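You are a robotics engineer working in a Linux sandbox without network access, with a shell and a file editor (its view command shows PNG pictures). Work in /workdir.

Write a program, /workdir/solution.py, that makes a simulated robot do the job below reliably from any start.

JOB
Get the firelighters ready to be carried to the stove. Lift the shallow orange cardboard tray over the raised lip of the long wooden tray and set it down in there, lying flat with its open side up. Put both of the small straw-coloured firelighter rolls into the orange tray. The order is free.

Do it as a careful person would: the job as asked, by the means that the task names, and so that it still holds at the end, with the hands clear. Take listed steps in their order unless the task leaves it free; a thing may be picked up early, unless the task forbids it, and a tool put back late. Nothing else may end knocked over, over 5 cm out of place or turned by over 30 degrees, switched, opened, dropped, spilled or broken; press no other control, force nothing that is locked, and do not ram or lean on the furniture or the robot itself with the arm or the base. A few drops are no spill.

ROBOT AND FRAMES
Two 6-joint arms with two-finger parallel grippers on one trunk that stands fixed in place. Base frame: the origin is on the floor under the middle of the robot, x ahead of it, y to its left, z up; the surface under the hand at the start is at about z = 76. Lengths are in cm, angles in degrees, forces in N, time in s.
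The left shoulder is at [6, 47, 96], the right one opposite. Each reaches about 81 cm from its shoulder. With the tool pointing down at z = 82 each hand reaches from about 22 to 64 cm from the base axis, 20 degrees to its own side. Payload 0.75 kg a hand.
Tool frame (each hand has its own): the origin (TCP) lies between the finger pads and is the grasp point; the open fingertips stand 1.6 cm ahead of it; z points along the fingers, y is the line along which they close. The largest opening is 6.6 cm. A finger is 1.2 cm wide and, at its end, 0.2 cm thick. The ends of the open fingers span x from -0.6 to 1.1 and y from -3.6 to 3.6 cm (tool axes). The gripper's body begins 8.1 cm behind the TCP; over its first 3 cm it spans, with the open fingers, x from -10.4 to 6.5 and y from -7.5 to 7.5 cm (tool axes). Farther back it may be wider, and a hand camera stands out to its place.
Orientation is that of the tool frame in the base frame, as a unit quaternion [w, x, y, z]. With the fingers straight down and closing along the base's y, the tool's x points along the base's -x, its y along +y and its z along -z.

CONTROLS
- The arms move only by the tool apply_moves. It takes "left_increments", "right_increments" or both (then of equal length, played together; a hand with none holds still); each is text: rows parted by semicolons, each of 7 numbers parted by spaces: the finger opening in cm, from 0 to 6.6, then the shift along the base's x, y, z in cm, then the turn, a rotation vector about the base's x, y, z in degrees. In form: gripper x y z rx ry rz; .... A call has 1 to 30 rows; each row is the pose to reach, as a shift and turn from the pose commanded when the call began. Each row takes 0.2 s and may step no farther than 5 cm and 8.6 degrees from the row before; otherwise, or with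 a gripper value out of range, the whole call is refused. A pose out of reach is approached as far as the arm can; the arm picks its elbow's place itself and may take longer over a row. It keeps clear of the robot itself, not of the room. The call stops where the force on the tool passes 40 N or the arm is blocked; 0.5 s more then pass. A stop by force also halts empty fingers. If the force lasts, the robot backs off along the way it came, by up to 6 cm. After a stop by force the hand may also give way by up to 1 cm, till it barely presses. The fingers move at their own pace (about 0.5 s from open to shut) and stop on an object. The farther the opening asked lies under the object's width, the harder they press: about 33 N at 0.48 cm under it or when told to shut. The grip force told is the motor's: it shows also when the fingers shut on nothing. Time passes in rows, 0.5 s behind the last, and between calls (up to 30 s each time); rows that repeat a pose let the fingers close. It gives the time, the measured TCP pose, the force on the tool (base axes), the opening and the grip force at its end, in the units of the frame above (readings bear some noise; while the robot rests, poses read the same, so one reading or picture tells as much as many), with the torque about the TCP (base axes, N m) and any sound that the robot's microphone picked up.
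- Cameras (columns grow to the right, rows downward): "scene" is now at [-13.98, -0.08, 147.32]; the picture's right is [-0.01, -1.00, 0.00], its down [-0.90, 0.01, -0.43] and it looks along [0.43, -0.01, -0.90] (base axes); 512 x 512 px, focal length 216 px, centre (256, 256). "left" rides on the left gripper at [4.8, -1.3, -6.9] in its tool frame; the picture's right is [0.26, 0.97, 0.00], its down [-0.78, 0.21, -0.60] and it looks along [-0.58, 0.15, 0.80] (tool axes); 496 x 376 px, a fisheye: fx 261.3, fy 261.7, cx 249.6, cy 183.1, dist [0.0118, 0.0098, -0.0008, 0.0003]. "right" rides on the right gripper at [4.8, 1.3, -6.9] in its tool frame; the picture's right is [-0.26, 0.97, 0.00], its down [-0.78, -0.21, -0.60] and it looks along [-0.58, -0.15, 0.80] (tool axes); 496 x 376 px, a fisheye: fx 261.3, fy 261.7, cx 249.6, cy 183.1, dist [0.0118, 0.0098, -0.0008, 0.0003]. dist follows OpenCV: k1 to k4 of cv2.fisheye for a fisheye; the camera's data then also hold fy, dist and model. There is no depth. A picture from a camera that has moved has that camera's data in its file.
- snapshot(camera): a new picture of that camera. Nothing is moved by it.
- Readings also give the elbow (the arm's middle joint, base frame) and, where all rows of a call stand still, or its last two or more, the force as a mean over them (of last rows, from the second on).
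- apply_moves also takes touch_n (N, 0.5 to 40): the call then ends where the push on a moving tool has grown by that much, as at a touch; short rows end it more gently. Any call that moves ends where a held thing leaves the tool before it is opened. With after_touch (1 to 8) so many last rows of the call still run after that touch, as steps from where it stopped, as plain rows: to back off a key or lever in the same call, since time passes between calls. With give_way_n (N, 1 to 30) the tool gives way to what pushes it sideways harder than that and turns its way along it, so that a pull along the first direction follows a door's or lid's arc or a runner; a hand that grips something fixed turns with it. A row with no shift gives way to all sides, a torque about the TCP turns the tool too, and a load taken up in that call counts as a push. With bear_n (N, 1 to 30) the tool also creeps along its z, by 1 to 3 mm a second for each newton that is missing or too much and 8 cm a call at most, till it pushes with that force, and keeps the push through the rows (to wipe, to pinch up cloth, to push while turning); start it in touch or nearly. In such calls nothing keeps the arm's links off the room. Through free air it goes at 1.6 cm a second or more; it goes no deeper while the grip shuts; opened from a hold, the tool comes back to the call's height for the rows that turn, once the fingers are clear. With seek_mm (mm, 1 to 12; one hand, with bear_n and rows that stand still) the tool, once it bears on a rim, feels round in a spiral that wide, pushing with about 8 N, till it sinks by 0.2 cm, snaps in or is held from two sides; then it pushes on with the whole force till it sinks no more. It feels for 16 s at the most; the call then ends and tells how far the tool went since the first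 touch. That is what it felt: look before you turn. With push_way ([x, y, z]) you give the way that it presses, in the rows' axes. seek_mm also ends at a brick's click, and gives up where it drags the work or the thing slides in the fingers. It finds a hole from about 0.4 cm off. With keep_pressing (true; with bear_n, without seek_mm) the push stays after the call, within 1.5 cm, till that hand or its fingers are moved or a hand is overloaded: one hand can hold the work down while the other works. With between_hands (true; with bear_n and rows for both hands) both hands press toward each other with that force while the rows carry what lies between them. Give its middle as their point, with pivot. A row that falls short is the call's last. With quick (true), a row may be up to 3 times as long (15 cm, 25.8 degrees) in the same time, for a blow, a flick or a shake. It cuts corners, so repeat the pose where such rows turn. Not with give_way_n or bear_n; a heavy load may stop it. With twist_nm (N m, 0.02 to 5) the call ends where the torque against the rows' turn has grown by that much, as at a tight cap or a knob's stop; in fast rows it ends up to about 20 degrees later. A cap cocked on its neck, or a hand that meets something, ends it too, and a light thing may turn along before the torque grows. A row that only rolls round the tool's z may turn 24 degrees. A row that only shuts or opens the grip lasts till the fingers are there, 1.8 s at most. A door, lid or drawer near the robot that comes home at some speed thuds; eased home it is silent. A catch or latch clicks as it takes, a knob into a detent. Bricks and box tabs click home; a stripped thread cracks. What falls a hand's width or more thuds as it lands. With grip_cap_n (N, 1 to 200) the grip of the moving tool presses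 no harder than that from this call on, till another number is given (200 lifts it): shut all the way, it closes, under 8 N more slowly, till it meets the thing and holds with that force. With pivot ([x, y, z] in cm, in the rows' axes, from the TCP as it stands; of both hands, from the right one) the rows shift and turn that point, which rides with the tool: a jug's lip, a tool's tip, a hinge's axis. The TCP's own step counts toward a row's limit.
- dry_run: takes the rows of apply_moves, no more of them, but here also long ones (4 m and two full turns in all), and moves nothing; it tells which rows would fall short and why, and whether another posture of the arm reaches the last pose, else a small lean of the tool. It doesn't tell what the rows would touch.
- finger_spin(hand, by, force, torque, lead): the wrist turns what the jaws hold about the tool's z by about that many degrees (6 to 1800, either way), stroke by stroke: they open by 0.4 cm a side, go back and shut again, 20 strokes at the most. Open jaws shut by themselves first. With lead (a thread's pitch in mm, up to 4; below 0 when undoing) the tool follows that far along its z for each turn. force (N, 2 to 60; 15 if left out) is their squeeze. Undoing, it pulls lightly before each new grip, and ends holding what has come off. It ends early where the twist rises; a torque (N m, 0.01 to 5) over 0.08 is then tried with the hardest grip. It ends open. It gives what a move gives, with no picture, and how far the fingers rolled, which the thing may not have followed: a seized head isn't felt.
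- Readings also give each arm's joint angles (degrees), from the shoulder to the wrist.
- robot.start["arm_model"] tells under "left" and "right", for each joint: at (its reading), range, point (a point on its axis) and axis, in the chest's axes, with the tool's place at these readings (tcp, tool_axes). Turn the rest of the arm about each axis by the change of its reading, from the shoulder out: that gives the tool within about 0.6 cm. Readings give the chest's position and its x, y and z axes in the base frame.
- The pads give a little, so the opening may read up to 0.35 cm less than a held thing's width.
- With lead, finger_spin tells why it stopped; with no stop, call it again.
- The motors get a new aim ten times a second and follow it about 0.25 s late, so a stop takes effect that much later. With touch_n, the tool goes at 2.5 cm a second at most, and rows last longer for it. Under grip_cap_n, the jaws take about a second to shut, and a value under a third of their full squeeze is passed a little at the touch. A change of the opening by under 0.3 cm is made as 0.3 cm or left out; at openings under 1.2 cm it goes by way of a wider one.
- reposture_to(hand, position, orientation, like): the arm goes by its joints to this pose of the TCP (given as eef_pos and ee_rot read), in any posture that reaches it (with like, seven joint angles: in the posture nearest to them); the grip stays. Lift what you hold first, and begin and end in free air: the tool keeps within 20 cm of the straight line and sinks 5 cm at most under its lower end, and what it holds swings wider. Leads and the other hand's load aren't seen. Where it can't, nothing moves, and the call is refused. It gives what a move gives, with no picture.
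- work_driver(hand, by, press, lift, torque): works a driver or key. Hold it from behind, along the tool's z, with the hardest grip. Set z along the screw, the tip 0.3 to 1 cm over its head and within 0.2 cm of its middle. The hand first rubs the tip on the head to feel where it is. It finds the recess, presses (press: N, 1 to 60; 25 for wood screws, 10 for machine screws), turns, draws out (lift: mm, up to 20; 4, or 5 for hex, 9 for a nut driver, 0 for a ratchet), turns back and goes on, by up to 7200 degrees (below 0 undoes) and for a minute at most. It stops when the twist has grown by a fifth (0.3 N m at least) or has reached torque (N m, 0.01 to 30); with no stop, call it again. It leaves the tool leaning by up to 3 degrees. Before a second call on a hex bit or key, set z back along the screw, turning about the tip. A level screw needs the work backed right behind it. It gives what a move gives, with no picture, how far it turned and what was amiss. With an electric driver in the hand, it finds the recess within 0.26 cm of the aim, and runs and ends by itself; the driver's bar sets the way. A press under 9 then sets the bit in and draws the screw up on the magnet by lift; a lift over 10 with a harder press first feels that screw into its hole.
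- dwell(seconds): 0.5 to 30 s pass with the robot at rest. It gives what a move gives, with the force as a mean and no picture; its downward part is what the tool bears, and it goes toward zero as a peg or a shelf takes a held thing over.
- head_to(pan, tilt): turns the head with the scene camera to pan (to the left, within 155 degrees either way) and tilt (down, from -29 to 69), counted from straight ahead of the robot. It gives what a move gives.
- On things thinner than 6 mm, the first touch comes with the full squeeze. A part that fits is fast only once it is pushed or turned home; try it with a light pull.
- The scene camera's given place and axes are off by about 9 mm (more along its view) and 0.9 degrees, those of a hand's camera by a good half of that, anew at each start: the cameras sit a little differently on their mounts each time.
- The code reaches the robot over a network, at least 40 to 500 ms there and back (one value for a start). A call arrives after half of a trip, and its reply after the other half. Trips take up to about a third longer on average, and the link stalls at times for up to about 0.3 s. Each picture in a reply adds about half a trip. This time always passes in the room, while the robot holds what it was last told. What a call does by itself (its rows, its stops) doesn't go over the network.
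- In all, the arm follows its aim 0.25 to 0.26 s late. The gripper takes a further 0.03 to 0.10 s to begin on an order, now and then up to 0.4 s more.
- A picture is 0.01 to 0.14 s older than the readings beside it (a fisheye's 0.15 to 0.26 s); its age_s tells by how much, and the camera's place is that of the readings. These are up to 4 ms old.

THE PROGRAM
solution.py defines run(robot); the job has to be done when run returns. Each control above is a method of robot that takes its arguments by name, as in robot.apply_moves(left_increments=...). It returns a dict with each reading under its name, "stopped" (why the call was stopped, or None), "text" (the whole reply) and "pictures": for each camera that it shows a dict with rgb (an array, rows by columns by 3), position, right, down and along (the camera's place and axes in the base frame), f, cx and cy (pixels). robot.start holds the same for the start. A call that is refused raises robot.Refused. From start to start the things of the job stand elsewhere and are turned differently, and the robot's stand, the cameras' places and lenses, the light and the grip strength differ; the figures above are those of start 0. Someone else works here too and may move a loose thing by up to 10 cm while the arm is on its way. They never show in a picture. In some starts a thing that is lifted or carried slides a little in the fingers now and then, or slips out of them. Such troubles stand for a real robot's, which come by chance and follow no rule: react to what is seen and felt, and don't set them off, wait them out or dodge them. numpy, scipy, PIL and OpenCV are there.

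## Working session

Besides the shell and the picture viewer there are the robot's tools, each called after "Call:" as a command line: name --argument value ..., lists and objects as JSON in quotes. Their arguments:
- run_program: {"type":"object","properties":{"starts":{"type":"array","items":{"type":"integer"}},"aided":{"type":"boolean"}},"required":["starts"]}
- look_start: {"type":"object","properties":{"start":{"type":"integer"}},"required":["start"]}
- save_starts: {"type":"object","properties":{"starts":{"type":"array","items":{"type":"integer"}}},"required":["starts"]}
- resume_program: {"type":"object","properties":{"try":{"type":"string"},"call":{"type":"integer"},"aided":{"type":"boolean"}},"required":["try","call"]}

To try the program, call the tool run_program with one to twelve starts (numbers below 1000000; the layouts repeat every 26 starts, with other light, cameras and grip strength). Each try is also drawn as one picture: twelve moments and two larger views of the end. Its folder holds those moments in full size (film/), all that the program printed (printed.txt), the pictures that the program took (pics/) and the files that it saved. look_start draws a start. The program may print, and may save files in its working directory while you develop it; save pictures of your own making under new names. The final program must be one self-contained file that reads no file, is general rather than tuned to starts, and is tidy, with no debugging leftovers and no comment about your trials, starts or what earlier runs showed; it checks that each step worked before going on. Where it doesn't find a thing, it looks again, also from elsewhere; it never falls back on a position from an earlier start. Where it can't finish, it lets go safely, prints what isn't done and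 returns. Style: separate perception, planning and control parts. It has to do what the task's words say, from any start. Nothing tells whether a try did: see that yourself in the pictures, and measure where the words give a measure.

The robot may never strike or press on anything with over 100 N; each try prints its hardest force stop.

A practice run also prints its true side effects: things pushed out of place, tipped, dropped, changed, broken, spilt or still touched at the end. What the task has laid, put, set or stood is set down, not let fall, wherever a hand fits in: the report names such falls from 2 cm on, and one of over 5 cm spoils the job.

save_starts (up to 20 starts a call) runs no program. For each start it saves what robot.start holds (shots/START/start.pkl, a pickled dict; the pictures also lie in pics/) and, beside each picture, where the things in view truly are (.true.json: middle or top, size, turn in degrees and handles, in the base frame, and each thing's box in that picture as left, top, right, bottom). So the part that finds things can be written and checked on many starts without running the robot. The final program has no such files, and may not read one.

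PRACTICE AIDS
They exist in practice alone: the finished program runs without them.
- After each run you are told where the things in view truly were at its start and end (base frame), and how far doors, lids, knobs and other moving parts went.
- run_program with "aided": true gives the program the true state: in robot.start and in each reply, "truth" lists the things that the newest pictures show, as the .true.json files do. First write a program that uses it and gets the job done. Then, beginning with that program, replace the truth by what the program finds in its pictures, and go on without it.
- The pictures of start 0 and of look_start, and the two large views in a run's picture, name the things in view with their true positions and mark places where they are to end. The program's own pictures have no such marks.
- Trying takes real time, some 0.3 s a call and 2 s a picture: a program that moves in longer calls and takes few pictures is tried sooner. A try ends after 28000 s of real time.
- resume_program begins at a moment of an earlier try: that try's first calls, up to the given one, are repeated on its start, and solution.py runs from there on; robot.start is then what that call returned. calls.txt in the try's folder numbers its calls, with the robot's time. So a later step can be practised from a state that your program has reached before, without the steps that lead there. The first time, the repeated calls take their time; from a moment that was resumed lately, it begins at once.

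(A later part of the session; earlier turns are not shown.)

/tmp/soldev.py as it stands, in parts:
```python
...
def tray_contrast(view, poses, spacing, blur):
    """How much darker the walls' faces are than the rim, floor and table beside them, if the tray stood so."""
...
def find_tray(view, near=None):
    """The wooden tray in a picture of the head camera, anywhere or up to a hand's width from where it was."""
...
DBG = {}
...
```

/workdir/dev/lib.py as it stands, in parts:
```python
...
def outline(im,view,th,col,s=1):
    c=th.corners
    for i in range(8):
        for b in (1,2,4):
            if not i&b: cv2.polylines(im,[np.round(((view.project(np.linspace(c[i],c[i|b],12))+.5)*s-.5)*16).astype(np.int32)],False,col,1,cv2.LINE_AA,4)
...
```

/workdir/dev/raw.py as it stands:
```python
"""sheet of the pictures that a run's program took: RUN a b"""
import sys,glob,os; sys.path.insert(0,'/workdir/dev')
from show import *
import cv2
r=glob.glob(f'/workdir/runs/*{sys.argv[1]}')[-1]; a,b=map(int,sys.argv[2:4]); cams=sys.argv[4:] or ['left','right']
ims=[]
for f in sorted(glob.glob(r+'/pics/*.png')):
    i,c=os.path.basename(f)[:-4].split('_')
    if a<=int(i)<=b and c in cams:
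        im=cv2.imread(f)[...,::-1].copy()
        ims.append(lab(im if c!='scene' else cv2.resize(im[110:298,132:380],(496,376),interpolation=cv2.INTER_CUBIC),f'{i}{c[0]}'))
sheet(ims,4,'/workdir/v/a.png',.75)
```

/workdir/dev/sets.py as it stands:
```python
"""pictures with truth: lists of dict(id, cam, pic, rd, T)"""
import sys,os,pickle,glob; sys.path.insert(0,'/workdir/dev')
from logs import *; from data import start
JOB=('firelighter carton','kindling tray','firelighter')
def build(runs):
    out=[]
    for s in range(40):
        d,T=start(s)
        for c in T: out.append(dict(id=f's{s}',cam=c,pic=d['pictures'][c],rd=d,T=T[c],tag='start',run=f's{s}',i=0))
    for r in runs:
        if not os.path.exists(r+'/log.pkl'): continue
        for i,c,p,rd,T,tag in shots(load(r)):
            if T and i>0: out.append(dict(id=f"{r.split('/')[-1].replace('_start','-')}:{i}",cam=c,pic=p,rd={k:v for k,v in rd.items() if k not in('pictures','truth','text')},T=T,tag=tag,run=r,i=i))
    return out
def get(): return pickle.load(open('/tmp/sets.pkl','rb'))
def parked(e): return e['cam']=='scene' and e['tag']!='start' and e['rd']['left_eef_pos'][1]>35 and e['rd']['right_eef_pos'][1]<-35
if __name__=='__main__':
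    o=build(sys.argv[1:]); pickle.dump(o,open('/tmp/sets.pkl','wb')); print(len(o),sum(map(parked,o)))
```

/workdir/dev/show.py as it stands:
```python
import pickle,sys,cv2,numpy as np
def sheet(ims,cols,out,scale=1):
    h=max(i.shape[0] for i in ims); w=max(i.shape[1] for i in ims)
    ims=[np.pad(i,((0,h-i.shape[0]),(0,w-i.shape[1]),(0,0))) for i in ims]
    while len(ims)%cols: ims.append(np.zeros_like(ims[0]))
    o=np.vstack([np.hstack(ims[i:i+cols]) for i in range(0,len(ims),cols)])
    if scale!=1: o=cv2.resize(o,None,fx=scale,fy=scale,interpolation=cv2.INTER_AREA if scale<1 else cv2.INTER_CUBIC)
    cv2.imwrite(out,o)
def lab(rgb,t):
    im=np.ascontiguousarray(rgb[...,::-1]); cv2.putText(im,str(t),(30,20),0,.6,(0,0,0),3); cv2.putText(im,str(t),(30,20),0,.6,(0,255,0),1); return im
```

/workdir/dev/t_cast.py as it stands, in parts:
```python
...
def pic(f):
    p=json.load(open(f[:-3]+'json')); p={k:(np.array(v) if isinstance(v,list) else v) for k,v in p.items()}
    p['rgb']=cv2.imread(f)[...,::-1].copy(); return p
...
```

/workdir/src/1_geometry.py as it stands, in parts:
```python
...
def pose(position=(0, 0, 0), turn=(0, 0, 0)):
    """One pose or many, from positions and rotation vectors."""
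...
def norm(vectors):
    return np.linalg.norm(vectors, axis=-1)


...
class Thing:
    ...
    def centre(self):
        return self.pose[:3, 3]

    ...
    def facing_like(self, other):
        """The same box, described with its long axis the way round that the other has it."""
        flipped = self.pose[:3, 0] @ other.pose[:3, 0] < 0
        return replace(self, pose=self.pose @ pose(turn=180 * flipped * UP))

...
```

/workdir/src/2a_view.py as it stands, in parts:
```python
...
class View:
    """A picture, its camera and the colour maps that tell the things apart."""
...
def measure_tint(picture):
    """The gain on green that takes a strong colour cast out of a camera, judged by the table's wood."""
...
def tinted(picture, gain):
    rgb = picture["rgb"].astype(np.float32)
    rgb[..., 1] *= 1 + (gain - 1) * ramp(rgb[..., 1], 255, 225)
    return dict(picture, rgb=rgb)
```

View /workdir/runs/020_start71/film.png

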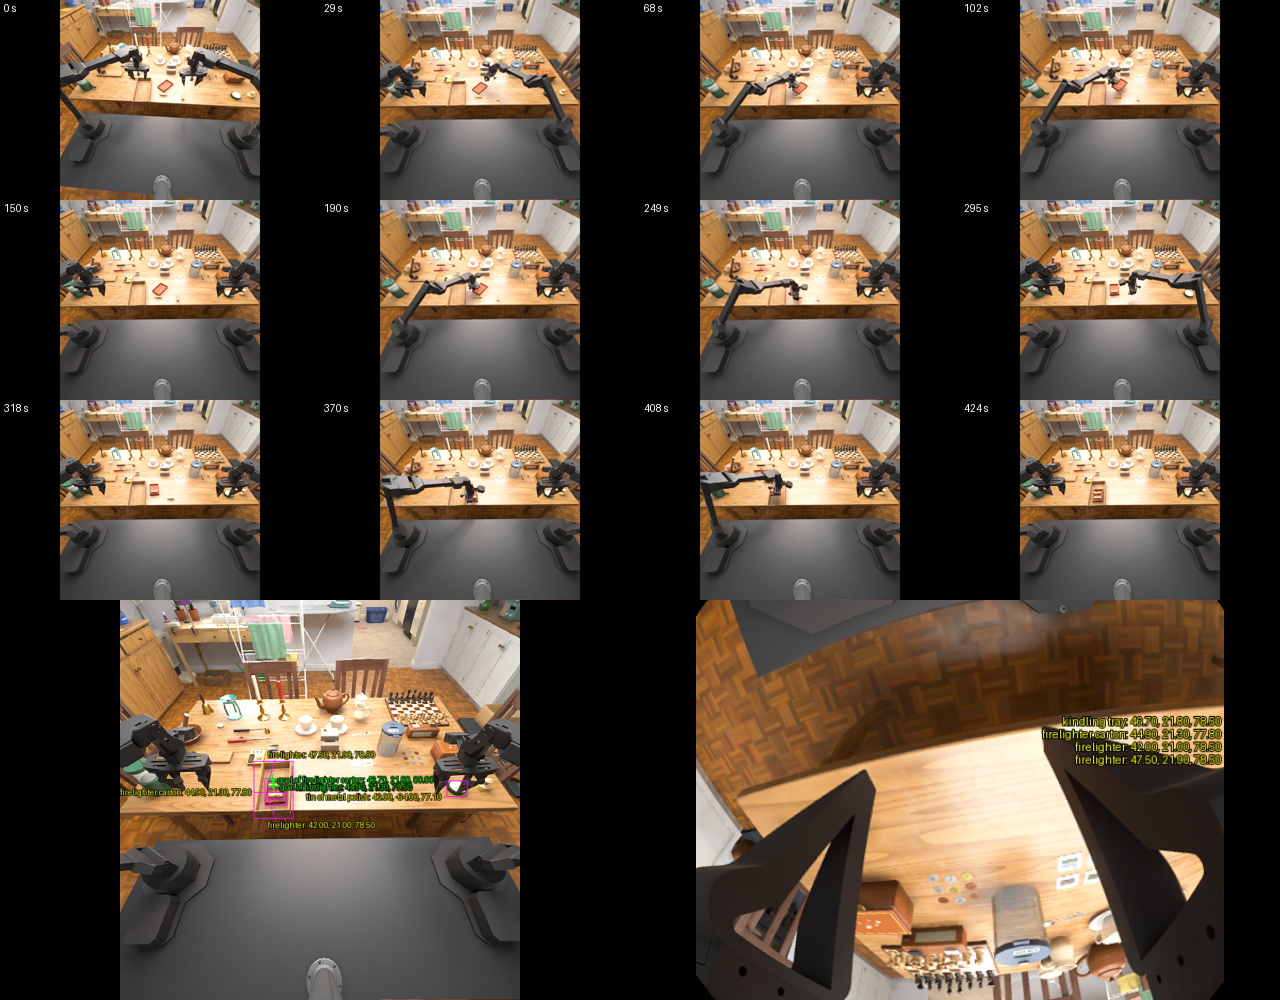

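```bash
cd /workdir && cp solution.py dev/final_020.py && ls runs/020_start71/pics/*.png | xargs -n1 basename | tr '\n' ' ' && python dev/raw.py 020_start71 0 90 left right scene && cat src/3_planning.py
```

```text
000_left.png 000_right.png 000_scene.png 005_scene.png 009_left.png 014_scene.png 017_right.png 021_scene.png 024_left.png 026_left.png 032_left.png 035_left.png 036_scene.png 049_scene.png 052_left.png 054_left.png 059_left.png 061_left.png 062_scene.png 073_scene.png 076_left.png 078_left.png 083_left.png 085_left.png 086_scene.png 093_scene.png 095_left.png 099_scene.png 101_left.png 103_left.png 106_left.png 110_left.png 113_left.png 114_scene.png 121_scene.png 123_left.png 125_left.png 130_left.png 132_left.png 133_scene.png 135_left.png 136_scene.png 138_left.png 139_scene.png 141_left.png 145_left.png 149_scene.png 151_left.png 153_left.png 160_left.png 162_left.png 168_left.png 171_scene.png 173_right.png 175_right.png 181_right.png 182_scene.png 184_right.png 185_scene.png 188_right.png 189_scene.png 191_right.png 192_scene.png 194_right.png 195_scene.png 200_scene.png 202_left.png 204_scene.png 206_left.png 208_left.png 214_left.png 216_left.png 218_left.png 223_left.png 226_scene.png 228_left.png 230_left.png 234_left.png 236_left.png 237_scene.png 239_left.png 240_scene.png 242_left.png 246_left.png 248_scene.png 250_left.png 252_left.png 254_left.png 258_left.png 261_left.png 262_scene.png 264_left.png 265_scene.png 267_left.png 271_left.png 273_scene.png 

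# ======================================================================================
# Planning
# ======================================================================================

HOVER = 10.0                              # the hand comes to and leaves a place this high above it
MIN_CLEARANCE = 0.35
AMPLE_CLEARANCE = 2.0
LEAST_SPARE = 1.3                         # the arm stays this short of its full stretch
RELAY_COST = 2.0


def lean_and_heading(tools):
    """Split tool orientations into a lean from the vertical (rotation vector) and a heading about it."""
    along, across = tools[..., :3, 2], tools[..., :3, 0]
    axis = np.cross(-UP, along)
    angle = np.degrees(np.arctan2(norm(axis), -along[..., 2]))
    lean = axis * (angle / np.maximum(norm(axis), 1e-9))[..., None]
    upright = across - (along - UP) * (-across[..., 2] / (1 - along[..., 2]))[..., None]
    return lean, np.degrees(np.arctan2(-upright[..., 1], -upright[..., 0]))


class Reach:
    """Which tool poses an arm can take, and the ways between them."""

    def __init__(self, model, chest):
        joints = np.array(model["point"])
        self.shoulder = joints[1] + chest
        self.span = norm(joints[3] - joints[1]) + norm(joints[5] - joints[3])
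        self.hand_length = norm(np.array(model["tcp"]) - joints[5])

    def to_wrist(self, tools):
        return tools[..., :3, 3] - self.hand_length * tools[..., :3, 2] - self.shoulder

    def bearing(self, tools):
        wrist = self.to_wrist(tools)
        return np.degrees(np.arctan2(wrist[..., 1], wrist[..., 0]))

    def spare(self, tools):
        """How much farther the arm could stretch."""
        return self.span - norm(self.to_wrist(tools))

    def eased(self, tools):
        """These poses, leaned about the TCP toward the shoulder where the arm would have to stretch fully."""
        axis = np.cross(self.to_wrist(tools), UP)
        angle = np.degrees(np.clip(LEAST_SPARE - self.spare(tools), 0, 5.0) / (0.85 * self.hand_length))
        places = tools[..., :3, 3]
        return pose(places, axis * (angle / norm(axis))[..., None]) @ shifted(tools, -places)

    def cost(self, tools):
        """How awkward it is to work at these poses; infinite where the arm cannot."""
        lean, heading = lean_and_heading(tools)
        twist = np.abs(wrapped(heading - self.bearing(tools)))
        wrist = self.to_wrist(shifted(tools, HOVER * UP))
        spare = self.span - norm(wrist)
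        inward = -np.sum(tools[..., :3, 2] * wrist, -1) / norm(wrist)
        cost = (np.maximum(7.0 - spare, 0) / 4) ** 2 + (norm(lean) / 25) ** 2 + 0.5 * (twist / 150) ** 4
        return np.where((spare > LEAST_SPARE) & (twist < 155) & (norm(lean) < 42) & (inward < 0.55), cost, np.inf)

    def way(self, start, end, shares):
        """Poses along the straight way; the hand turns the way round that the wrist allows."""
        ends = np.array([start, end])
        lean, heading = lean_and_heading(ends)
        heading = self.bearing(ends) + wrapped(heading - self.bearing(ends))
        mix = np.column_stack([1 - shares, shares])
        return pose(mix @ ends[:, :3, 3], mix @ lean) @ pose(turn=(mix @ heading)[:, None] * UP) @ POINTING_DOWN


@dataclass
class Options:
    """Poses to choose from, with what speaks against each."""
    poses: np.ndarray
    costs: np.ndarray

    def __getitem__(self, which):
        return Options(self.poses[which], self.costs[which])

    def feasible(self):
        return self[np.isfinite(self.costs)]


def wall_grasps():
    """Pinches on the carton's walls, in the carton's frame. The hand may lean along the wall."""
    poses, costs = [], []
    for wall, flip, place, lean in product(range(4), (0, 180), (-1, -0.5, 0, 0.5, 1), range(-35, 36, 7)):
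        half_length, half_depth = CARTON.half[:2] if wall % 2 == 0 else CARTON.half[1::-1]
        along = place * (half_length - 2.6)
        height = CARTON.floor_z + 0.45 + 0.6 * abs(np.sin(np.radians(lean)))
        poses.append(pose(turn=90 * wall * UP) @ pose((along, half_depth - CARTON.wall / 2, height), (0, lean, 0))
                     @ pose(turn=flip * UP) @ POINTING_DOWN @ pose(-FINGERTIP))
        costs.append((along / 4) ** 2)
    return Options(np.array(poses), np.array(costs))


def roll_grasps():
    """Grasps across a roll, in the roll's frame."""
    poses, costs = [], []
    for flip, along, pitch, bank in product((0, 180), (-1, 0, 1), range(-35, 36, 7), range(-18, 19, 9)):
        height = -ROLL.half[2] + 0.45 + 0.6 * abs(np.sin(np.radians(pitch))) + 2.0 * abs(np.sin(np.radians(bank)))
        poses.append(pose((0, 0, height), (bank, 0, 0)) @ pose((along, 0, 0), (0, pitch, 0))
                     @ pose(turn=flip * UP) @ POINTING_DOWN @ pose(-FINGERTIP))
        costs.append(0.3 * along ** 2 + (bank / 18) ** 2)
    return Options(np.array(poses), np.array(costs))


@dataclass(frozen=True)
class Handling:
    """How a kind of thing is gripped."""
    grasps: Options
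    openings: tuple     # on the way down, the preferred one first
    release: float      # opening for letting go
    squeeze: float      # N
    held: tuple         # range of the opening while the thing is in the fingers
    skew: float         # how far the hand may be turned off the planned grasp or place
    leeway: float       # how far the thing may be set down off its place


HANDLING = {
    CARTON: Handling(wall_grasps(), openings=(3.8, 2.4), release=1.8, squeeze=14.0, held=(SHUT, 1.0),
                     skew=5.0, leeway=0.8),
    ROLL: Handling(roll_grasps(), openings=(5.6, 4.2), release=3.6, squeeze=10.0, held=(1.5, 3.8),
                   skew=11.0, leeway=0.55),
}


def places_within(shape, container, last):
    """Poses for a thing on the floor of its container. Only the last roll may lie lengthwise: it leaves no room."""
    z = container.shape.floor_z + shape.half[2]
    if shape is CARTON:
        spots = [(x, y, yaw, (x / 6) ** 2)
                 for x, y, yaw in product((-5, -2.5, 0, 2.5, 5), (-0.8, 0, 0.8), (0, 180))]
    else:
        spots = [(end * x, 0, yaw, 0.005 * abs(wrapped(2 * yaw - 180)) + 2.0 * max(2.9 - x, 0))
                 for end, x, yaw in product((-1, 1), (2.2, 2.9, 3.4), (60, 90, 120, 240, 270, 300))]
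        if last:
            spots += [(end * 2.7, y, yaw, 2.0) for end, y, yaw in product((-1, 1), (-1.2, 0, 1.2), (0, 180))]
    x, y, yaw, costs = np.array(spots, float).T
    return Options(container.pose @ level_poses(x, y, z, yaw), costs)


@dataclass
class Transfer:
    """One pick and place."""
    hand: str
    thing: Thing
    grasp: np.ndarray       # the tool in the thing's frame
    opening: float
    place: np.ndarray       # where the thing is to lie
    container: Thing        # None for a place on the table
    cost: float


class Planner:
    """Chooses hands, grasps and places in the scene's frame; the arms' readings lie off it by the offset."""

    def __init__(self, reaches, offset, scene, failed_grasps):
        self.reaches, self.offset, self.scene, self.failed_grasps = reaches, offset, scene, failed_grasps
        self.deck = Thing(DECK.shape, shifted(DECK.pose, -offset))

    def reach_cost(self, hand, tools):
        return self.reaches[hand].cost(shifted(tools, self.offset))

    def clearance(self, points, without=None):
        """Least distance from each set of points (..., n, 3) to the room and the things in it."""
        distances = [thing.distance(points) for thing in [self.deck, *self.scene.things] if thing is not without]
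        return np.min(distances + [self.scene.ground.distance(points)], axis=(0, -1))

    @staticmethod
    def crowding(clearance):
        return np.where(clearance > MIN_CLEARANCE, np.maximum(AMPLE_CLEARANCE - clearance, 0) ** 2, np.inf)

    def tool_costs(self, hand, tools, opening, without=None):
        costs = self.reach_cost(hand, tools)
        flat_costs, flat_tools, body = costs.reshape(-1), tools.reshape(-1, 4, 4), gripper_points(opening)
        reachable = np.flatnonzero(np.isfinite(flat_costs))
        for part in np.array_split(reachable, 1 + len(reachable) // 500):
            flat_costs[part] += self.crowding(self.clearance(transform(flat_tools[part], body), without))
        return flat_costs.reshape(costs.shape)

    def pick_costs(self, hand, thing):
        """The cost of each grasp on a thing, and the opening to come down with."""
        handling = HANDLING[thing.shape]
        tools = thing.pose @ handling.grasps.poses
        passed = None if thing.shape.wall else thing
        costs = np.array([self.tool_costs(hand, tools, opening, passed) + 0.8 * rank
                          for rank, opening in enumerate(handling.openings)])
        for failed in self.failed_grasps:
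            costs += 1.5 * (norm(tools[:, :3, 3] - failed[:3, 3]) < 2.5) * (tools[:, :3, 0] @ failed[:3, 0] > 0.8)
        return handling.grasps.costs + costs.min(0), np.array(handling.openings)[costs.argmin(0)]

    def roomy(self, thing, places):
        """The places where the thing itself fits, the tight ones at a higher cost."""
        outline = transform(places.poses, underside(thing.shape))
        weight = 1.0 if thing.shape is CARTON else 0.5
        return Options(places.poses, places.costs + weight * self.crowding(self.clearance(outline, thing))).feasible()

    def put_costs(self, hand, thing, grasps, places):
        """Costs (place, grasp) of setting a thing down."""
        tools = places.poses[:, None] @ grasps[None]
        return places.costs[:, None] + self.tool_costs(hand, tools, HANDLING[thing.shape].release, thing)

    def best_transfer(self, hand, thing, places, container):
        costs, openings = self.pick_costs(hand, thing)
        usable = np.argsort(costs)[:min(120, np.isfinite(costs).sum())]
        if not len(usable) or not len(places.costs):
            return None
        grasps = HANDLING[thing.shape].grasps.poses[usable]
        total = costs[usable] + self.put_costs(hand, thing, grasps, places)
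        place, grasp = np.unravel_index(total.argmin(), total.shape)
        if np.isinf(total[place, grasp]):
            return None
        return Transfer(hand, thing, grasps[grasp], openings[usable[grasp]], places.poses[place], container,
                        total[place, grasp])

    def container_places(self, thing, container):
        return self.roomy(thing, places_within(thing.shape, container, len(self.scene.packed) == ROLL_COUNT - 1))

    def table_places(self, thing):
        """Free places on the table between the arms."""
        x, y, yaw = np.meshgrid(np.arange(22, 56, 1.5), np.arange(-18, 18.1, 1.5), np.arange(0, 180, 22.5))
        poses = level_poses(x.ravel(), y.ravel(), TABLE_Z + thing.shape.half[2], yaw.ravel())
        room = self.scene.ground.room(transform(poses, underside(thing.shape))).min(-1)
        in_tray = self.scene.tray.surrounds(poses[:, :3, 3])
        costs = np.where((room > 1.0) & ~in_tray, (np.maximum(4.0 - room, 0) / 2) ** 2, np.inf)
        return self.roomy(thing, Options(poses, costs).feasible())

    def relay(self, first, second, thing, places):
        """The first hand sets the thing down where the second can take it on to one of the places."""
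        handling = HANDLING[thing.shape]
        onward = handling.grasps.costs + self.put_costs(second, thing, handling.grasps.poses, places).min(0)
        grasps = Options(handling.grasps.poses, onward).feasible()
        stops = self.table_places(thing)
        if not len(grasps.costs) or not len(stops.costs):
            return None
        grasps = grasps[np.argsort(grasps.costs)[:60]]
        tools = stops.poses[:, None] @ grasps.poses[None]
        way = 0.02 * norm(stops.poses[:, :3, 3] - thing.centre)
        first_reach = self.reach_cost(first, stops.poses[:, None] @ handling.grasps.poses[None, ::7]).min(1)
        rough = stops.costs + way + first_reach + (grasps.costs + self.reach_cost(second, tools)).min(1)
        short_list = np.argsort(rough)[:120]
        pick = (grasps.costs + self.tool_costs(second, tools[short_list], handling.openings[0], thing)).min(1)
        stops = Options(stops.poses[short_list], (stops.costs + way)[short_list] + pick + RELAY_COST).feasible()
        stops = stops[np.argsort(stops.costs)[:60]]
        both_ways = Options(np.concatenate([stops.poses, stops.poses @ pose(turn=180 * UP)]), np.tile(stops.costs, 2))
        return self.best_transfer(first, thing, both_ways, None)

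    def toward(self, thing, container):
        """The best next transfer on the way of a thing into its container."""
        places = self.container_places(thing, container)
        if not len(places.costs):
            return None
        direct = cheapest(self.best_transfer(hand, thing, places, container) for hand in self.reaches)
        if direct and direct.cost < 2 * RELAY_COST:
            return direct
        near, far = sorted(self.reaches, key=lambda hand: norm(container.centre - self.reaches[hand].shoulder))
        return cheapest([direct, self.relay(far, near, thing, places)])

    def next_transfer(self):
        """The carton goes first, unless rolls have to be cleared out of its way."""
        scene = self.scene
        transfer = None if scene.carton_seated else self.toward(scene.carton, scene.tray)
        if transfer is None and scene.carton.tilt < LEVEL:
            transfer = cheapest(self.toward(roll, scene.carton) for roll in scene.loose)
        return transfer

    def holds_good(self, transfer):
        """Whether the transfer still has room and reach, now that the thing has been seen from close by."""
        thing = transfer.thing
        tools = np.array([thing.pose, transfer.place]) @ transfer.grasp
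        body = transform(tools[0], gripper_points(transfer.opening))
        reach_costs = self.reach_cost(transfer.hand, shifted(tools, -0.5 * HOVER * UP))
        return self.clearance(body, None if thing.shape.wall else thing) > 0.05 and np.isfinite(reach_costs).all()

    def other_place(self, transfer):
        """The best place for what the hand holds, now that the scene has changed; None if there is none."""
        thing = transfer.thing
        if transfer.container:
            places = self.container_places(thing, transfer.container)
        else:
            places = self.table_places(thing)
            places.costs += 0.2 * norm(places.poses[:, :3, :] - transfer.place[:3, :]).sum(-1)
        costs = self.put_costs(transfer.hand, thing, transfer.grasp[None], places)[:, 0]
        return places.poses[costs.argmin()] if np.isfinite(costs).any() else None

    def carrying_height(self, transfer, tool, load):
        """The lowest height of the tool at which it and its load, in the tool's frame, pass over everything."""
        body = np.concatenate([gripper_points(HANDLING[transfer.thing.shape].release),
                               transform(load, underside(transfer.thing.shape))])
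        target = transfer.place @ transfer.grasp
        way = self.reaches[transfer.hand].way(*shifted([tool, target], self.offset), np.linspace(0, 1, 25))
        way = shifted(way, -self.offset - way[:, 2:3, 3] * UP)
        swept = transform(way, body).reshape(-1, 3)
        heights = RIM_Z + 1.7 - swept[:, 2].min() + np.arange(0, 9, 2)
        clearances = np.array([self.clearance(swept + height * UP, transfer.thing) for height in heights])
        return heights[np.argmax(np.minimum(clearances, 1.5))]

    def viewpoint(self, thing, height, tools):
        """The hand and the pose from which to look down on a thing, given where the tools are now."""
        headings, leans = (grid.reshape(-1, 1) for grid in np.meshgrid(np.arange(0, 360, 15), (0, 10, 20, 30)))
        choices = []
        for hand, tool in tools.items():
            axis = np.cross(thing.centre - self.reaches[hand].shoulder, UP)
            poses = (pose(thing.centre, leans * axis / norm(axis)) @ pose(turn=headings * UP)
                     @ POINTING_DOWN @ pose(-height / np.cos(np.radians(leans)) * UP))
            costs = (self.reach_cost(hand, shifted(poses, -HOVER * UP)) + (poses[:, :3, 0] @ thing.pose[:3, 0]) ** 2
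                     + self.crowding(self.clearance(transform(poses, gripper_points(WIDE_OPEN))))
                     + 0.03 * norm(poses[:, :3, 3] - tool[:3, 3]) + 0.3 * norm(poses[:, :3, 0] - tool[:3, 0]))
            choices.append((costs.min(), hand, poses[costs.argmin()]))
        cost, hand, tool = min(choices, key=lambda choice: choice[0])
        return (hand, tool) if np.isfinite(cost) else None


def cheapest(transfers):
    return min(filter(None, transfers), key=lambda transfer: transfer.cost, default=None)
```

View /workdir/v/a.png

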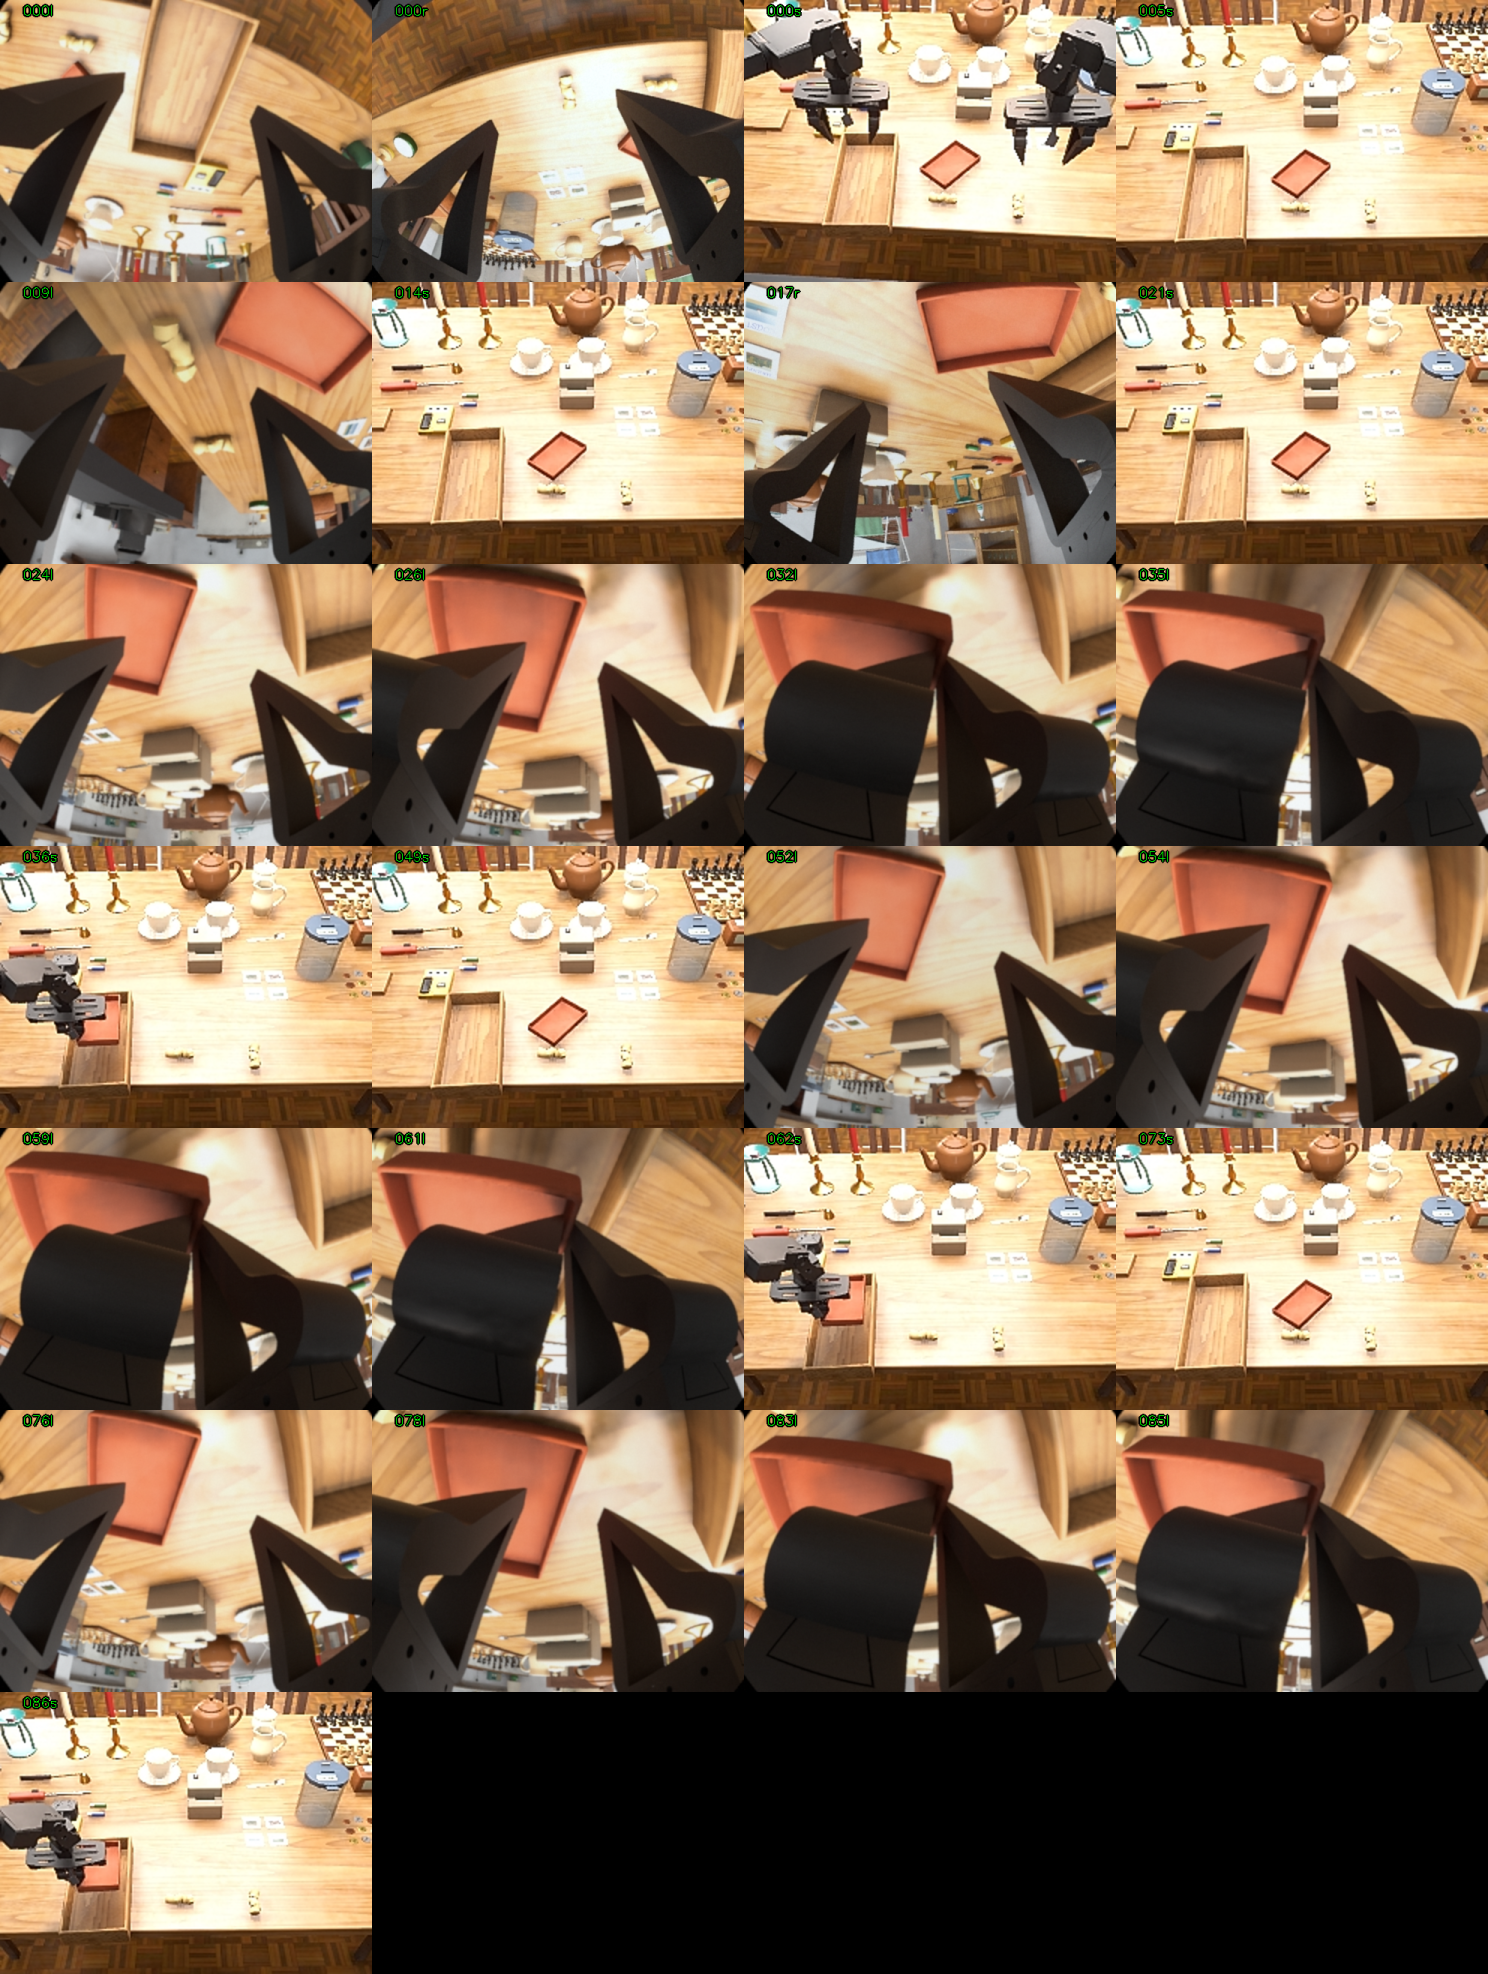

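```bash
cd /workdir && cat src/2f_scene.py; cat dev/notes.py | head -60
```

```text
# ======================================================================================
# Perception: what is where
# ======================================================================================

ROLL_COUNT = 2


class Scene:
    """The things of the job, as the head camera places them, with what the hand cameras have added."""

    def __init__(self):
        self.tray = self.carton = self.ground = None
        self.packed = []            # rolls that lie in the carton
        self.loose = []             # where the other rolls most likely are
        self.maybe = []             # spots that look only a little like a roll
        self.doubted = []           # spots where a close look showed no roll
        self.disturbed = False      # something was handled since the last close look at the carton

    @property
    def things(self):
        return [self.tray, self.carton, *self.packed, *self.loose]

    @property
    def carton_at_tray(self):
        outline = transform(self.carton.pose, underside(CARTON))
        return self.tray.surrounds(outline, TRAY.wall + 1.0).any()

    @property
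    def carton_flat(self):
        """Whether the carton lies flat, rather than leaning or perched on the wooden tray's rim."""
        return self.carton.tilt < LEVEL and self.carton.centre[2] < self.tray.centre[2] + 1.0

    @property
    def carton_seated(self):
        """Whether the carton lies flat on the floor of the wooden tray."""
        return self.carton_flat and self.tray.surrounds(self.carton.corners, 1.3).all()

    @property
    def left_to_do(self):
        missing = ROLL_COUNT - len(self.packed)
        return ([] if self.carton_seated else ["the orange tray does not lie flat in the wooden tray"]) + (
            [f"{missing} of the rolls not in the orange tray"] if missing else [])

    def move_carton(self, carton):
        """Take a new pose for the carton; what is in it goes along."""
        if self.carton is None:
            self.carton = carton
            return
        carton = carton.facing_like(self.carton)
        for roll in self.packed:
            roll.pose = carton.pose @ np.linalg.inv(self.carton.pose) @ roll.pose
        self.carton.pose, self.carton.measured = carton.pose, carton.measured

    def follow_tray(self, view):
        """Find the tray again; a carton in it goes along. Tells whether it has been moved."""
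        tray = find_tray(view, self.tray)
        if tray is None:
            return False
        tray = tray.facing_like(self.tray)
        if self.carton_seated and not self.carton.measured:
            self.move_carton(Thing(CARTON, tray.pose @ np.linalg.inv(self.tray.pose) @ self.carton.pose))
        moved = norm(tray.corners - self.tray.corners).max() > 1.8
        self.tray.pose = tray.pose
        return moved

    def survey(self, view):
        """Take in a picture of the whole table. Tells whether it shows the tray and the carton."""
        self.tray = (self.tray and find_tray(view, self.tray)) or find_tray(view)
        if self.tray is None:
            return False
        if self.carton is None or not self.carton.measured or self.carton_flat:
            carton, misfit = find_carton(view, self.tray)
            if misfit > 60:
                return False
            self.move_carton(carton)

        spots = [(likeness - 0.18 * sum(norm(roll.centre - spot) < 2.5 for spot in self.doubted), roll)
                 for likeness, roll in likely_rolls(view, self.tray, self.carton)
                 if not self.carton.surrounds(roll.centre, 1.0)]
        DBG['spots']=sorted([(round(l,3),r.centre[:2].round()) for l,r in spots],key=lambda s:-s[0])[:4]
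        known = [roll for roll in self.loose if roll.measured]
        self.set_loose(known + best_first(spot for spot in spots if spot[0] > 0.55))
        self.maybe = apart(best_first(spot for spot in spots if spot[0] > 0.2))[:4]
        self.ground = Ground(view, self.things)
        return True

    def set_loose(self, rolls):
        self.loose = apart(rolls)[:ROLL_COUNT - len(self.packed)]

    def sort_rolls(self, view):
        """Take in which rolls a hand camera sees lying properly in the carton, and which have to be taken again."""
        seen = rolls_in_sight(view, self.carton.centre + (CARTON.floor_z + ROLL.half[2]) * UP)
        if self.packed:    # the roll that was laid first is the lower one
            seen.sort(key=lambda roll: norm(roll.centre - self.packed[0].centre))
        inside = []
        for roll in seen:
            within_walls = self.carton.surrounds(transform(roll.pose, ROLL_ENDS), 0.2).all()
            if within_walls and not any(leans_on(roll, other) for other in inside):
                inside.append(roll)
        self.packed = apart(inside + [roll for roll in self.packed if spot_taken(view, roll, seen)])[:ROLL_COUNT]
        astray = [roll for roll in seen if roll not in inside and self.tray.surrounds(roll.centre, 0.5)]
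        self.set_loose(astray + self.loose)


class Cameras:
    """Takes pictures and places them in the scene's frame."""

    def __init__(self, link):
        self.link = link
        self.mount_errors = {}
        self.tints = {camera: measure_tint(picture) for camera, picture in link.readings["pictures"].items()}
        self.open_fingers = {hand: [link.readings["pictures"][hand]] for hand in HANDS}

    def picture(self, camera):
        return tinted(self.link.picture(camera), self.tints[camera])

    def head_view(self):
        return View(self.picture("scene"))

    def hand_view(self, arm):
        picture = self.picture(arm.hand)
        picture = dict(picture, position=picture["position"] - self.link.offset)
        if self.mount_errors.get(arm.hand) is None and arm.gap > WIDE_OPEN - 0.2:
            self.open_fingers[arm.hand].append(picture)
            self.mount_errors[arm.hand] = measure_mount_error(self.open_fingers[arm.hand], arm.pose)
        mount_error = self.mount_errors.get(arm.hand)
        return hand_view(picture, np.zeros(3) if mount_error is None else mount_error, arm.pose, arm.gap)
import sys,pickle,glob
r=glob.glob(f'/workdir/runs/*{sys.argv[1]}')[-1]; a,b=(int(x) for x in (sys.argv[2:4] or (0,9999))); kinds=sys.argv[4:]
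for i,k,d in pickle.load(open(r+'/notes.pkl','rb')):
    if a<=i<=b and (not kinds or k in kinds): print(i,k,' '.join(f'{n}={v}' for n,v in d.items() if v not in([],0)).replace(', ',',').replace('.0,',',').replace('.0]',']'))
```

```bash
cd /workdir && cat src/2b_tray.py; sed -n 1,30p dev/t_cast.py
```

```text
# ======================================================================================
# Perception: the wooden tray
# ======================================================================================

def tray_edges(spacing):
    """Points on the top and bottom edges of the walls' faces: place, edge direction, face normal, way into the face."""
    edges = []
    for quarter, inner, top in product(range(4), (False, True), (False, True)):
        half_length, half_depth = (TRAY.half[:2] if quarter % 2 == 0 else TRAY.half[1::-1]) - inner * TRAY.wall
        z = TRAY.half[2] if top else TRAY.floor_z if inner else -TRAY.half[2]
        turn = pose(turn=90 * quarter * UP)[:3, :3]
        for along in np.linspace(-1, 1, int(2 * half_length / spacing)) * (half_length - 0.8):
            edges.append(np.array([[along, half_depth, z], [1, 0, 0], [0, -1 if inner else 1, 0],
                                   [0, 0, -1 if top else 1]]) @ turn.T)
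    return np.moveaxis(np.array(edges), 1, 0)


def tray_contrast(view, poses, spacing, blur):
    """How much darker the walls' faces are than the rim, floor and table beside them, if the tray stood so."""
    places, *directions = tray_edges(spacing)
    places = transform(poses, places)
    along, normal, inward = (transform(poses, direction) - poses[:, None, :3, 3] for direction in directions)
    facing = np.sum((view.eye - places) * normal, -1) / norm(view.eye - places)
    pixels = view.project(places)
    along, inward = (view.project(places + direction) - pixels for direction in (along, inward))
    across = along[..., ::-1] * [1, -1] / norm(along)[..., None]
    across *= np.sign(np.sum(across * inward, -1))[..., None] * (0.3 + blur)
    wood = ~grown(view.hidden | (view.redness > ORANGE), 1)
    brightness = smoothed(view.brightness, blur)
    step = view.at(brightness, pixels - across) - view.at(brightness, pixels + across)
    weights = ramp(facing, 0.0, 0.2)
    seen = view.at(wood, pixels - across) * view.at(wood, pixels + across)
    return np.sum(weights * seen * np.tanh(step / 0.25), -1) / np.sum(weights, -1)


def best_tray_poses(view, around, reach, steps, spacing, blur, count=1):
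    shifts = [np.arange(-half, half + step / 2, step) for half, step in zip(reach, steps)]
    spots = around + np.stack(np.meshgrid(*shifts, indexing="ij"), -1)
    x, y, yaw = spots.reshape(-1, 3).T
    poses = level_poses(x, y, TABLE_Z + TRAY.half[2], yaw)
    batches = np.array_split(poses, 1 + len(poses) // 8000)
    scores = np.concatenate([tray_contrast(view, batch, spacing, blur) for batch in batches]).reshape(spots.shape[:-1])
    peaks = scores == ndimage.maximum_filter(scores, 5)
    best = np.argsort(-scores[peaks])[:count]
    return list(zip(scores[peaks][best], spots[peaks][best]))


def find_tray(view, near=None):
    """The wooden tray in a picture of the head camera, anywhere or up to a hand's width from where it was."""
    if near is None:
        guesses = best_tray_poses(view, (*WORK_MIDDLE[:2], 0), (*WORK_HALF, 90), (1.5, 1.5, 7.5), 5.0, 2.0, count=6)
    else:
        guesses = best_tray_poses(view, (*near.centre[:2], near.yaw), (12, 12, 30), (1.2, 1.2, 6), 4.0, 1.6, count=4)
    fits = []
    for _, spot in guesses:
        [(_, spot)] = best_tray_poses(view, spot, (1.6, 1.6, 6), (0.4, 0.4, 2), 2.0, 0.8)
        fits += best_tray_poses(view, spot, (0.45, 0.45, 1.5), (0.15, 0.15, 0.5), 1.0, 0.6)
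    score, (x, y, yaw) = max(fits, key=lambda fit: fit[0])
    DBG.update(tray=sorted([(round(s,2),p.round(1)) for s,p in fits],key=lambda f:-f[0]))
    return Thing(TRAY, level_poses(x, y, TABLE_Z + TRAY.half[2], yaw)) if score > 0.33 else None
from lib import *
import json,os,re
def pic(f):
    p=json.load(open(f[:-3]+'json')); p={k:(np.array(v) if isinstance(v,list) else v) for k,v in p.items()}
    p['rgb']=cv2.imread(f)[...,::-1].copy(); return p
dirs={int(d.split('/')[-1]):d for d in glob.glob('/workdir/shots/*')}
dirs.update({int(d.split('start')[-1]):d for d in glob.glob('/workdir/runs/01[5-9]*')})
def stats(v):
    top=Overhead(v,Area(WORK_MIDDLE,(14,30),0.5)); red=top.map(v.redness); w=top.map(v.warmth); r=top.map(v.rgb[...,0])
    wood=top.seen&(w>0.25)&(r<248)&(red>0.25)&(red<0.64)
    ora=top.seen&ndimage.binary_erosion(red>np.median(red[wood])+0.11,iterations=3)&(w>.4)&(r<248)
    return np.array([np.median(red[wood]),np.median(top.yellowness[wood]),np.median(w[wood]),wood.mean(),np.median(red[ora]) if ora.sum()>30 else np.nan])
if __name__=='__main__':
    R={}
    for s,d in sorted(dirs.items()):
        for c in ('left','right','scene'): R[s,c]=stats(View(pic(f'{d}/pics/000_{c}.png')))
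    for c in ('left','right','scene'):
        A=np.array([v for k,v in R.items() if k[1]==c]); print(c,len(A)); print(np.nanpercentile(A,[0,5,25,50,75,95,100],0))
        K=sorted([k for k in R if k[1]==c],key=lambda k:R[k][0])
        for k in K[:4]+K[-4:]: print(k,R[k])
```

```bash
cd /workdir && python dev/build.py >/dev/null; cp solution.py dev/devbuild.py; cp dev/final_020.py solution.py; cat dev/lib.py | head -20; cat dev/build.py
```

```text
import glob,sys,time
sys.path.insert(0,'/workdir/dev')
DBG={}; ORANGE=0.62
for f in sorted(glob.glob('/workdir/src/[1-4]*.py')): exec(compile(open(f).read(),f,'exec'))
from sets import get,parked; from show import sheet,lab; import geo
np.set_printoptions(precision=2,suppress=True,linewidth=200)
NAMES={CARTON:'firelighter carton',TRAY:'kindling tray',ROLL:'firelighter'}
def truth(e,sh):
    out=[]
    for t in e['T']:
        if t['name']==NAMES[sh]: x=Thing(sh,level_poses(*t['centre'],t['yaw'])); x.true_tilt=t.get('tilt',0); out.append(x)
    return out
def dyaw(a,b): return (a.yaw-b.yaw+90)%180-90
def outline(im,view,th,col,s=1):
    c=th.corners
    for i in range(8):
        for b in (1,2,4):
            if not i&b: cv2.polylines(im,[np.round(((view.project(np.linspace(c[i],c[i|b],12))+.5)*s-.5)*16).astype(np.int32)],False,col,1,cv2.LINE_AA,4)
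def toolpose(rd,h):
    P,R=geo.tool(rd,h); m=np.eye(4); m[:3,:3]=R; m[:3,3]=P; return m
import sys,glob,re
s=''.join(open(f).read() for f in sorted(glob.glob('/workdir/src/[1-5]*.py')))
if sys.argv[1:]==['final']: s=''.join(l for l in s.splitlines(True) if not re.match(r"\s*(note\(|DBG)",l))
else: s+=open('/workdir/dev/logtail.py').read()
compile(s,'solution.py','exec'); open('/workdir/solution.py','w').write(s); print(len(s.splitlines()),'lines')
```

```bash
cd /workdir/dev && cat > t_follow.py <<'E'
from t_cast import *
r='/workdir/runs/020_start71/pics/'
tint=measure_tint(pic(r+'000_scene.png'))
V=lambda i:View(tinted(pic(r+f'{i:03d}_scene.png'),tint))
tray=find_tray(V(5)); ims=[]
for i in (21,36,49,62,73,86,93,114,121,133,136,139,149,237,240):
    v=V(i); t=find_tray(v,tray)
    print(i,None if t is None else (t.centre[:2],round(t.yaw,1),round(norm(t.facing_like(tray).corners-tray.corners).max(),1)),DBG['tray'][:3], 'old',tray_contrast(v,tray.pose[None],1.0,0.6))
    im=cv2.resize(pic(r+f'{i:03d}_scene.png')['rgb'],None,fx=4,fy=4,interpolation=cv2.INTER_CUBIC)
    outline(im,v,tray,(0,255,0),4)
    if t: outline(im,v,t,(0,0,255),4)
    if i in(21,36,62,86,114,133): ims.append(lab(im[720:1160,560:1060].copy(),str(i)))
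sheet(ims,3,'/workdir/v/a.png',1)
E
python t_follow.py
```

```text
21 (array([42.9 , 20.45]), np.float64(2.5), np.float64(0.0)) [(np.float64(0.45), array([42.9, 20.4,  2.5])), (np.float64(0.28), array([43.6, 14.7,  9.5])), (np.float64(0.25), array([52.3, 20.8,  2.5]))] old [0.45]
36 (array([44.25,  6.55]), np.float64(2.0), np.float64(14.1)) [(np.float64(0.41), array([44.2,  6.6,  2. ])), (np.float64(0.37), array([44.5, 20.7,  3.5])), (np.float64(0.22), array([43.7, 14.2,  7.5]))] old [0.29]
49 (array([42.95, 20.45]), np.float64(2.5), np.float64(0.0)) [(np.float64(0.45), array([42.9, 20.4,  2.5])), (np.float64(0.28), array([43.6, 14.7,  9.5])), (np.float64(0.25), array([52.3, 20.8,  2.5]))] old [0.45]
62 (array([44.1 ,  6.55]), np.float64(2.0), np.float64(14.1)) [(np.float64(0.41), array([44.1,  6.6,  2. ])), (np.float64(0.37), array([44.3, 20.7,  3.5])), (np.float64(0.21), array([33.6, 19.1,  9. ]))] old [0.26]
73 (array([42.95, 20.45]), np.float64(2.5), np.float64(0.0)) [(np.float64(0.45), array([42.9, 20.4,  2.5])), (np.float64(0.29), array([43.6, 14.7,  9.5])), (np.float64(0.25), array([52.3, 20.8,  2.5]))] old [0.46]
86 (array([44.1 ,  6.55]), np.float64(2.0), np.float64(14.1)) [(np.float64(0.4), array([44.1,  6.6,  2. ])), (np.float64(0.36), array([44.5, 20.7,  3.5])), (np.float64(0.21), array([33.6, 19.1,  9. ]))] old [0.28]
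93 (array([42.9 , 20.45]), np.float64(2.5), np.float64(0.0)) [(np.float64(0.46), array([42.9, 20.4,  2.5])), (np.float64(0.28), array([43.6, 14.7,  9.5])), (np.float64(0.25), array([52.3, 20.8,  2.5]))] old [0.46]
114 (array([44.35, 20.7 ]), np.float64(3.5), np.float64(1.7)) [(np.float64(0.36), array([44.3, 20.7,  3.5])), (np.float64(0.26), array([44.1,  8.1,  3. ])), (np.float64(0.21), array([43.6, 14.1,  7.5]))] old [0.28]
121 (array([42.95, 20.45]), np.float64(2.5), np.float64(0.0)) [(np.float64(0.45), array([42.9, 20.4,  2.5])), (np.float64(0.29), array([43.6, 14.7,  9.5])), (np.float64(0.22), array([44.1,  8. ,  3.5]))] old [0.46]
133 (array([44.25,  6.55]), np.float64(2.0), np.float64(14.1)) [(np.float64(0.41), array([44.2,  6.6,  2. ])), (np.float64(0.37), array([44.5, 20.7,  3.5])), (np.float64(0.21), array([33.6, 19.1,  9. ]))] old [0.28]
136 (array([42.65, 20.45]), np.float64(2.5), np.float64(0.3)) [(np.float64(0.43), array([42.6, 20.4,  2.5])), (np.float64(0.25), array([52.8, 20.8,  2. ])), (np.float64(0.22), array([43.2, 16.1, 12. ]))] old [0.43]
139 (array([42.95, 20.45]), np.float64(2.5), np.float64(0.0)) [(np.float64(0.33), array([42.9, 20.4,  2.5])), (np.float64(0.27), array([48.7, 20.6,  1.5])), (np.float64(0.19), array([33.4, 19. ,  8.5]))] old [0.33]
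149 (array([42.8 , 20.45]), np.float64(2.5), np.float64(0.1)) [(np.float64(0.46), array([42.8, 20.4,  2.5])), (np.float64(0.28), array([43.6, 14.7,  9.5])), (np.float64(0.26), array([52.3, 20.8,  2.5]))] old [0.46]
237 None [(np.float64(0.33), array([44.5, 20.3,  4.5])), (np.float64(0.17), array([44.6,  9.8, -3. ])), (np.float64(0.16), array([44.6, 14.8,  6.5]))] old [0.2]
240 (array([44.35, 20.3 ]), np.float64(4.0), np.float64(1.8)) [(np.float64(0.38), array([44.3, 20.3,  4. ])), (np.float64(0.23), array([52.3, 20.8,  4.5])), (np.float64(0.22), array([43.9, 23.6,  8. ]))] old [0.2]
```

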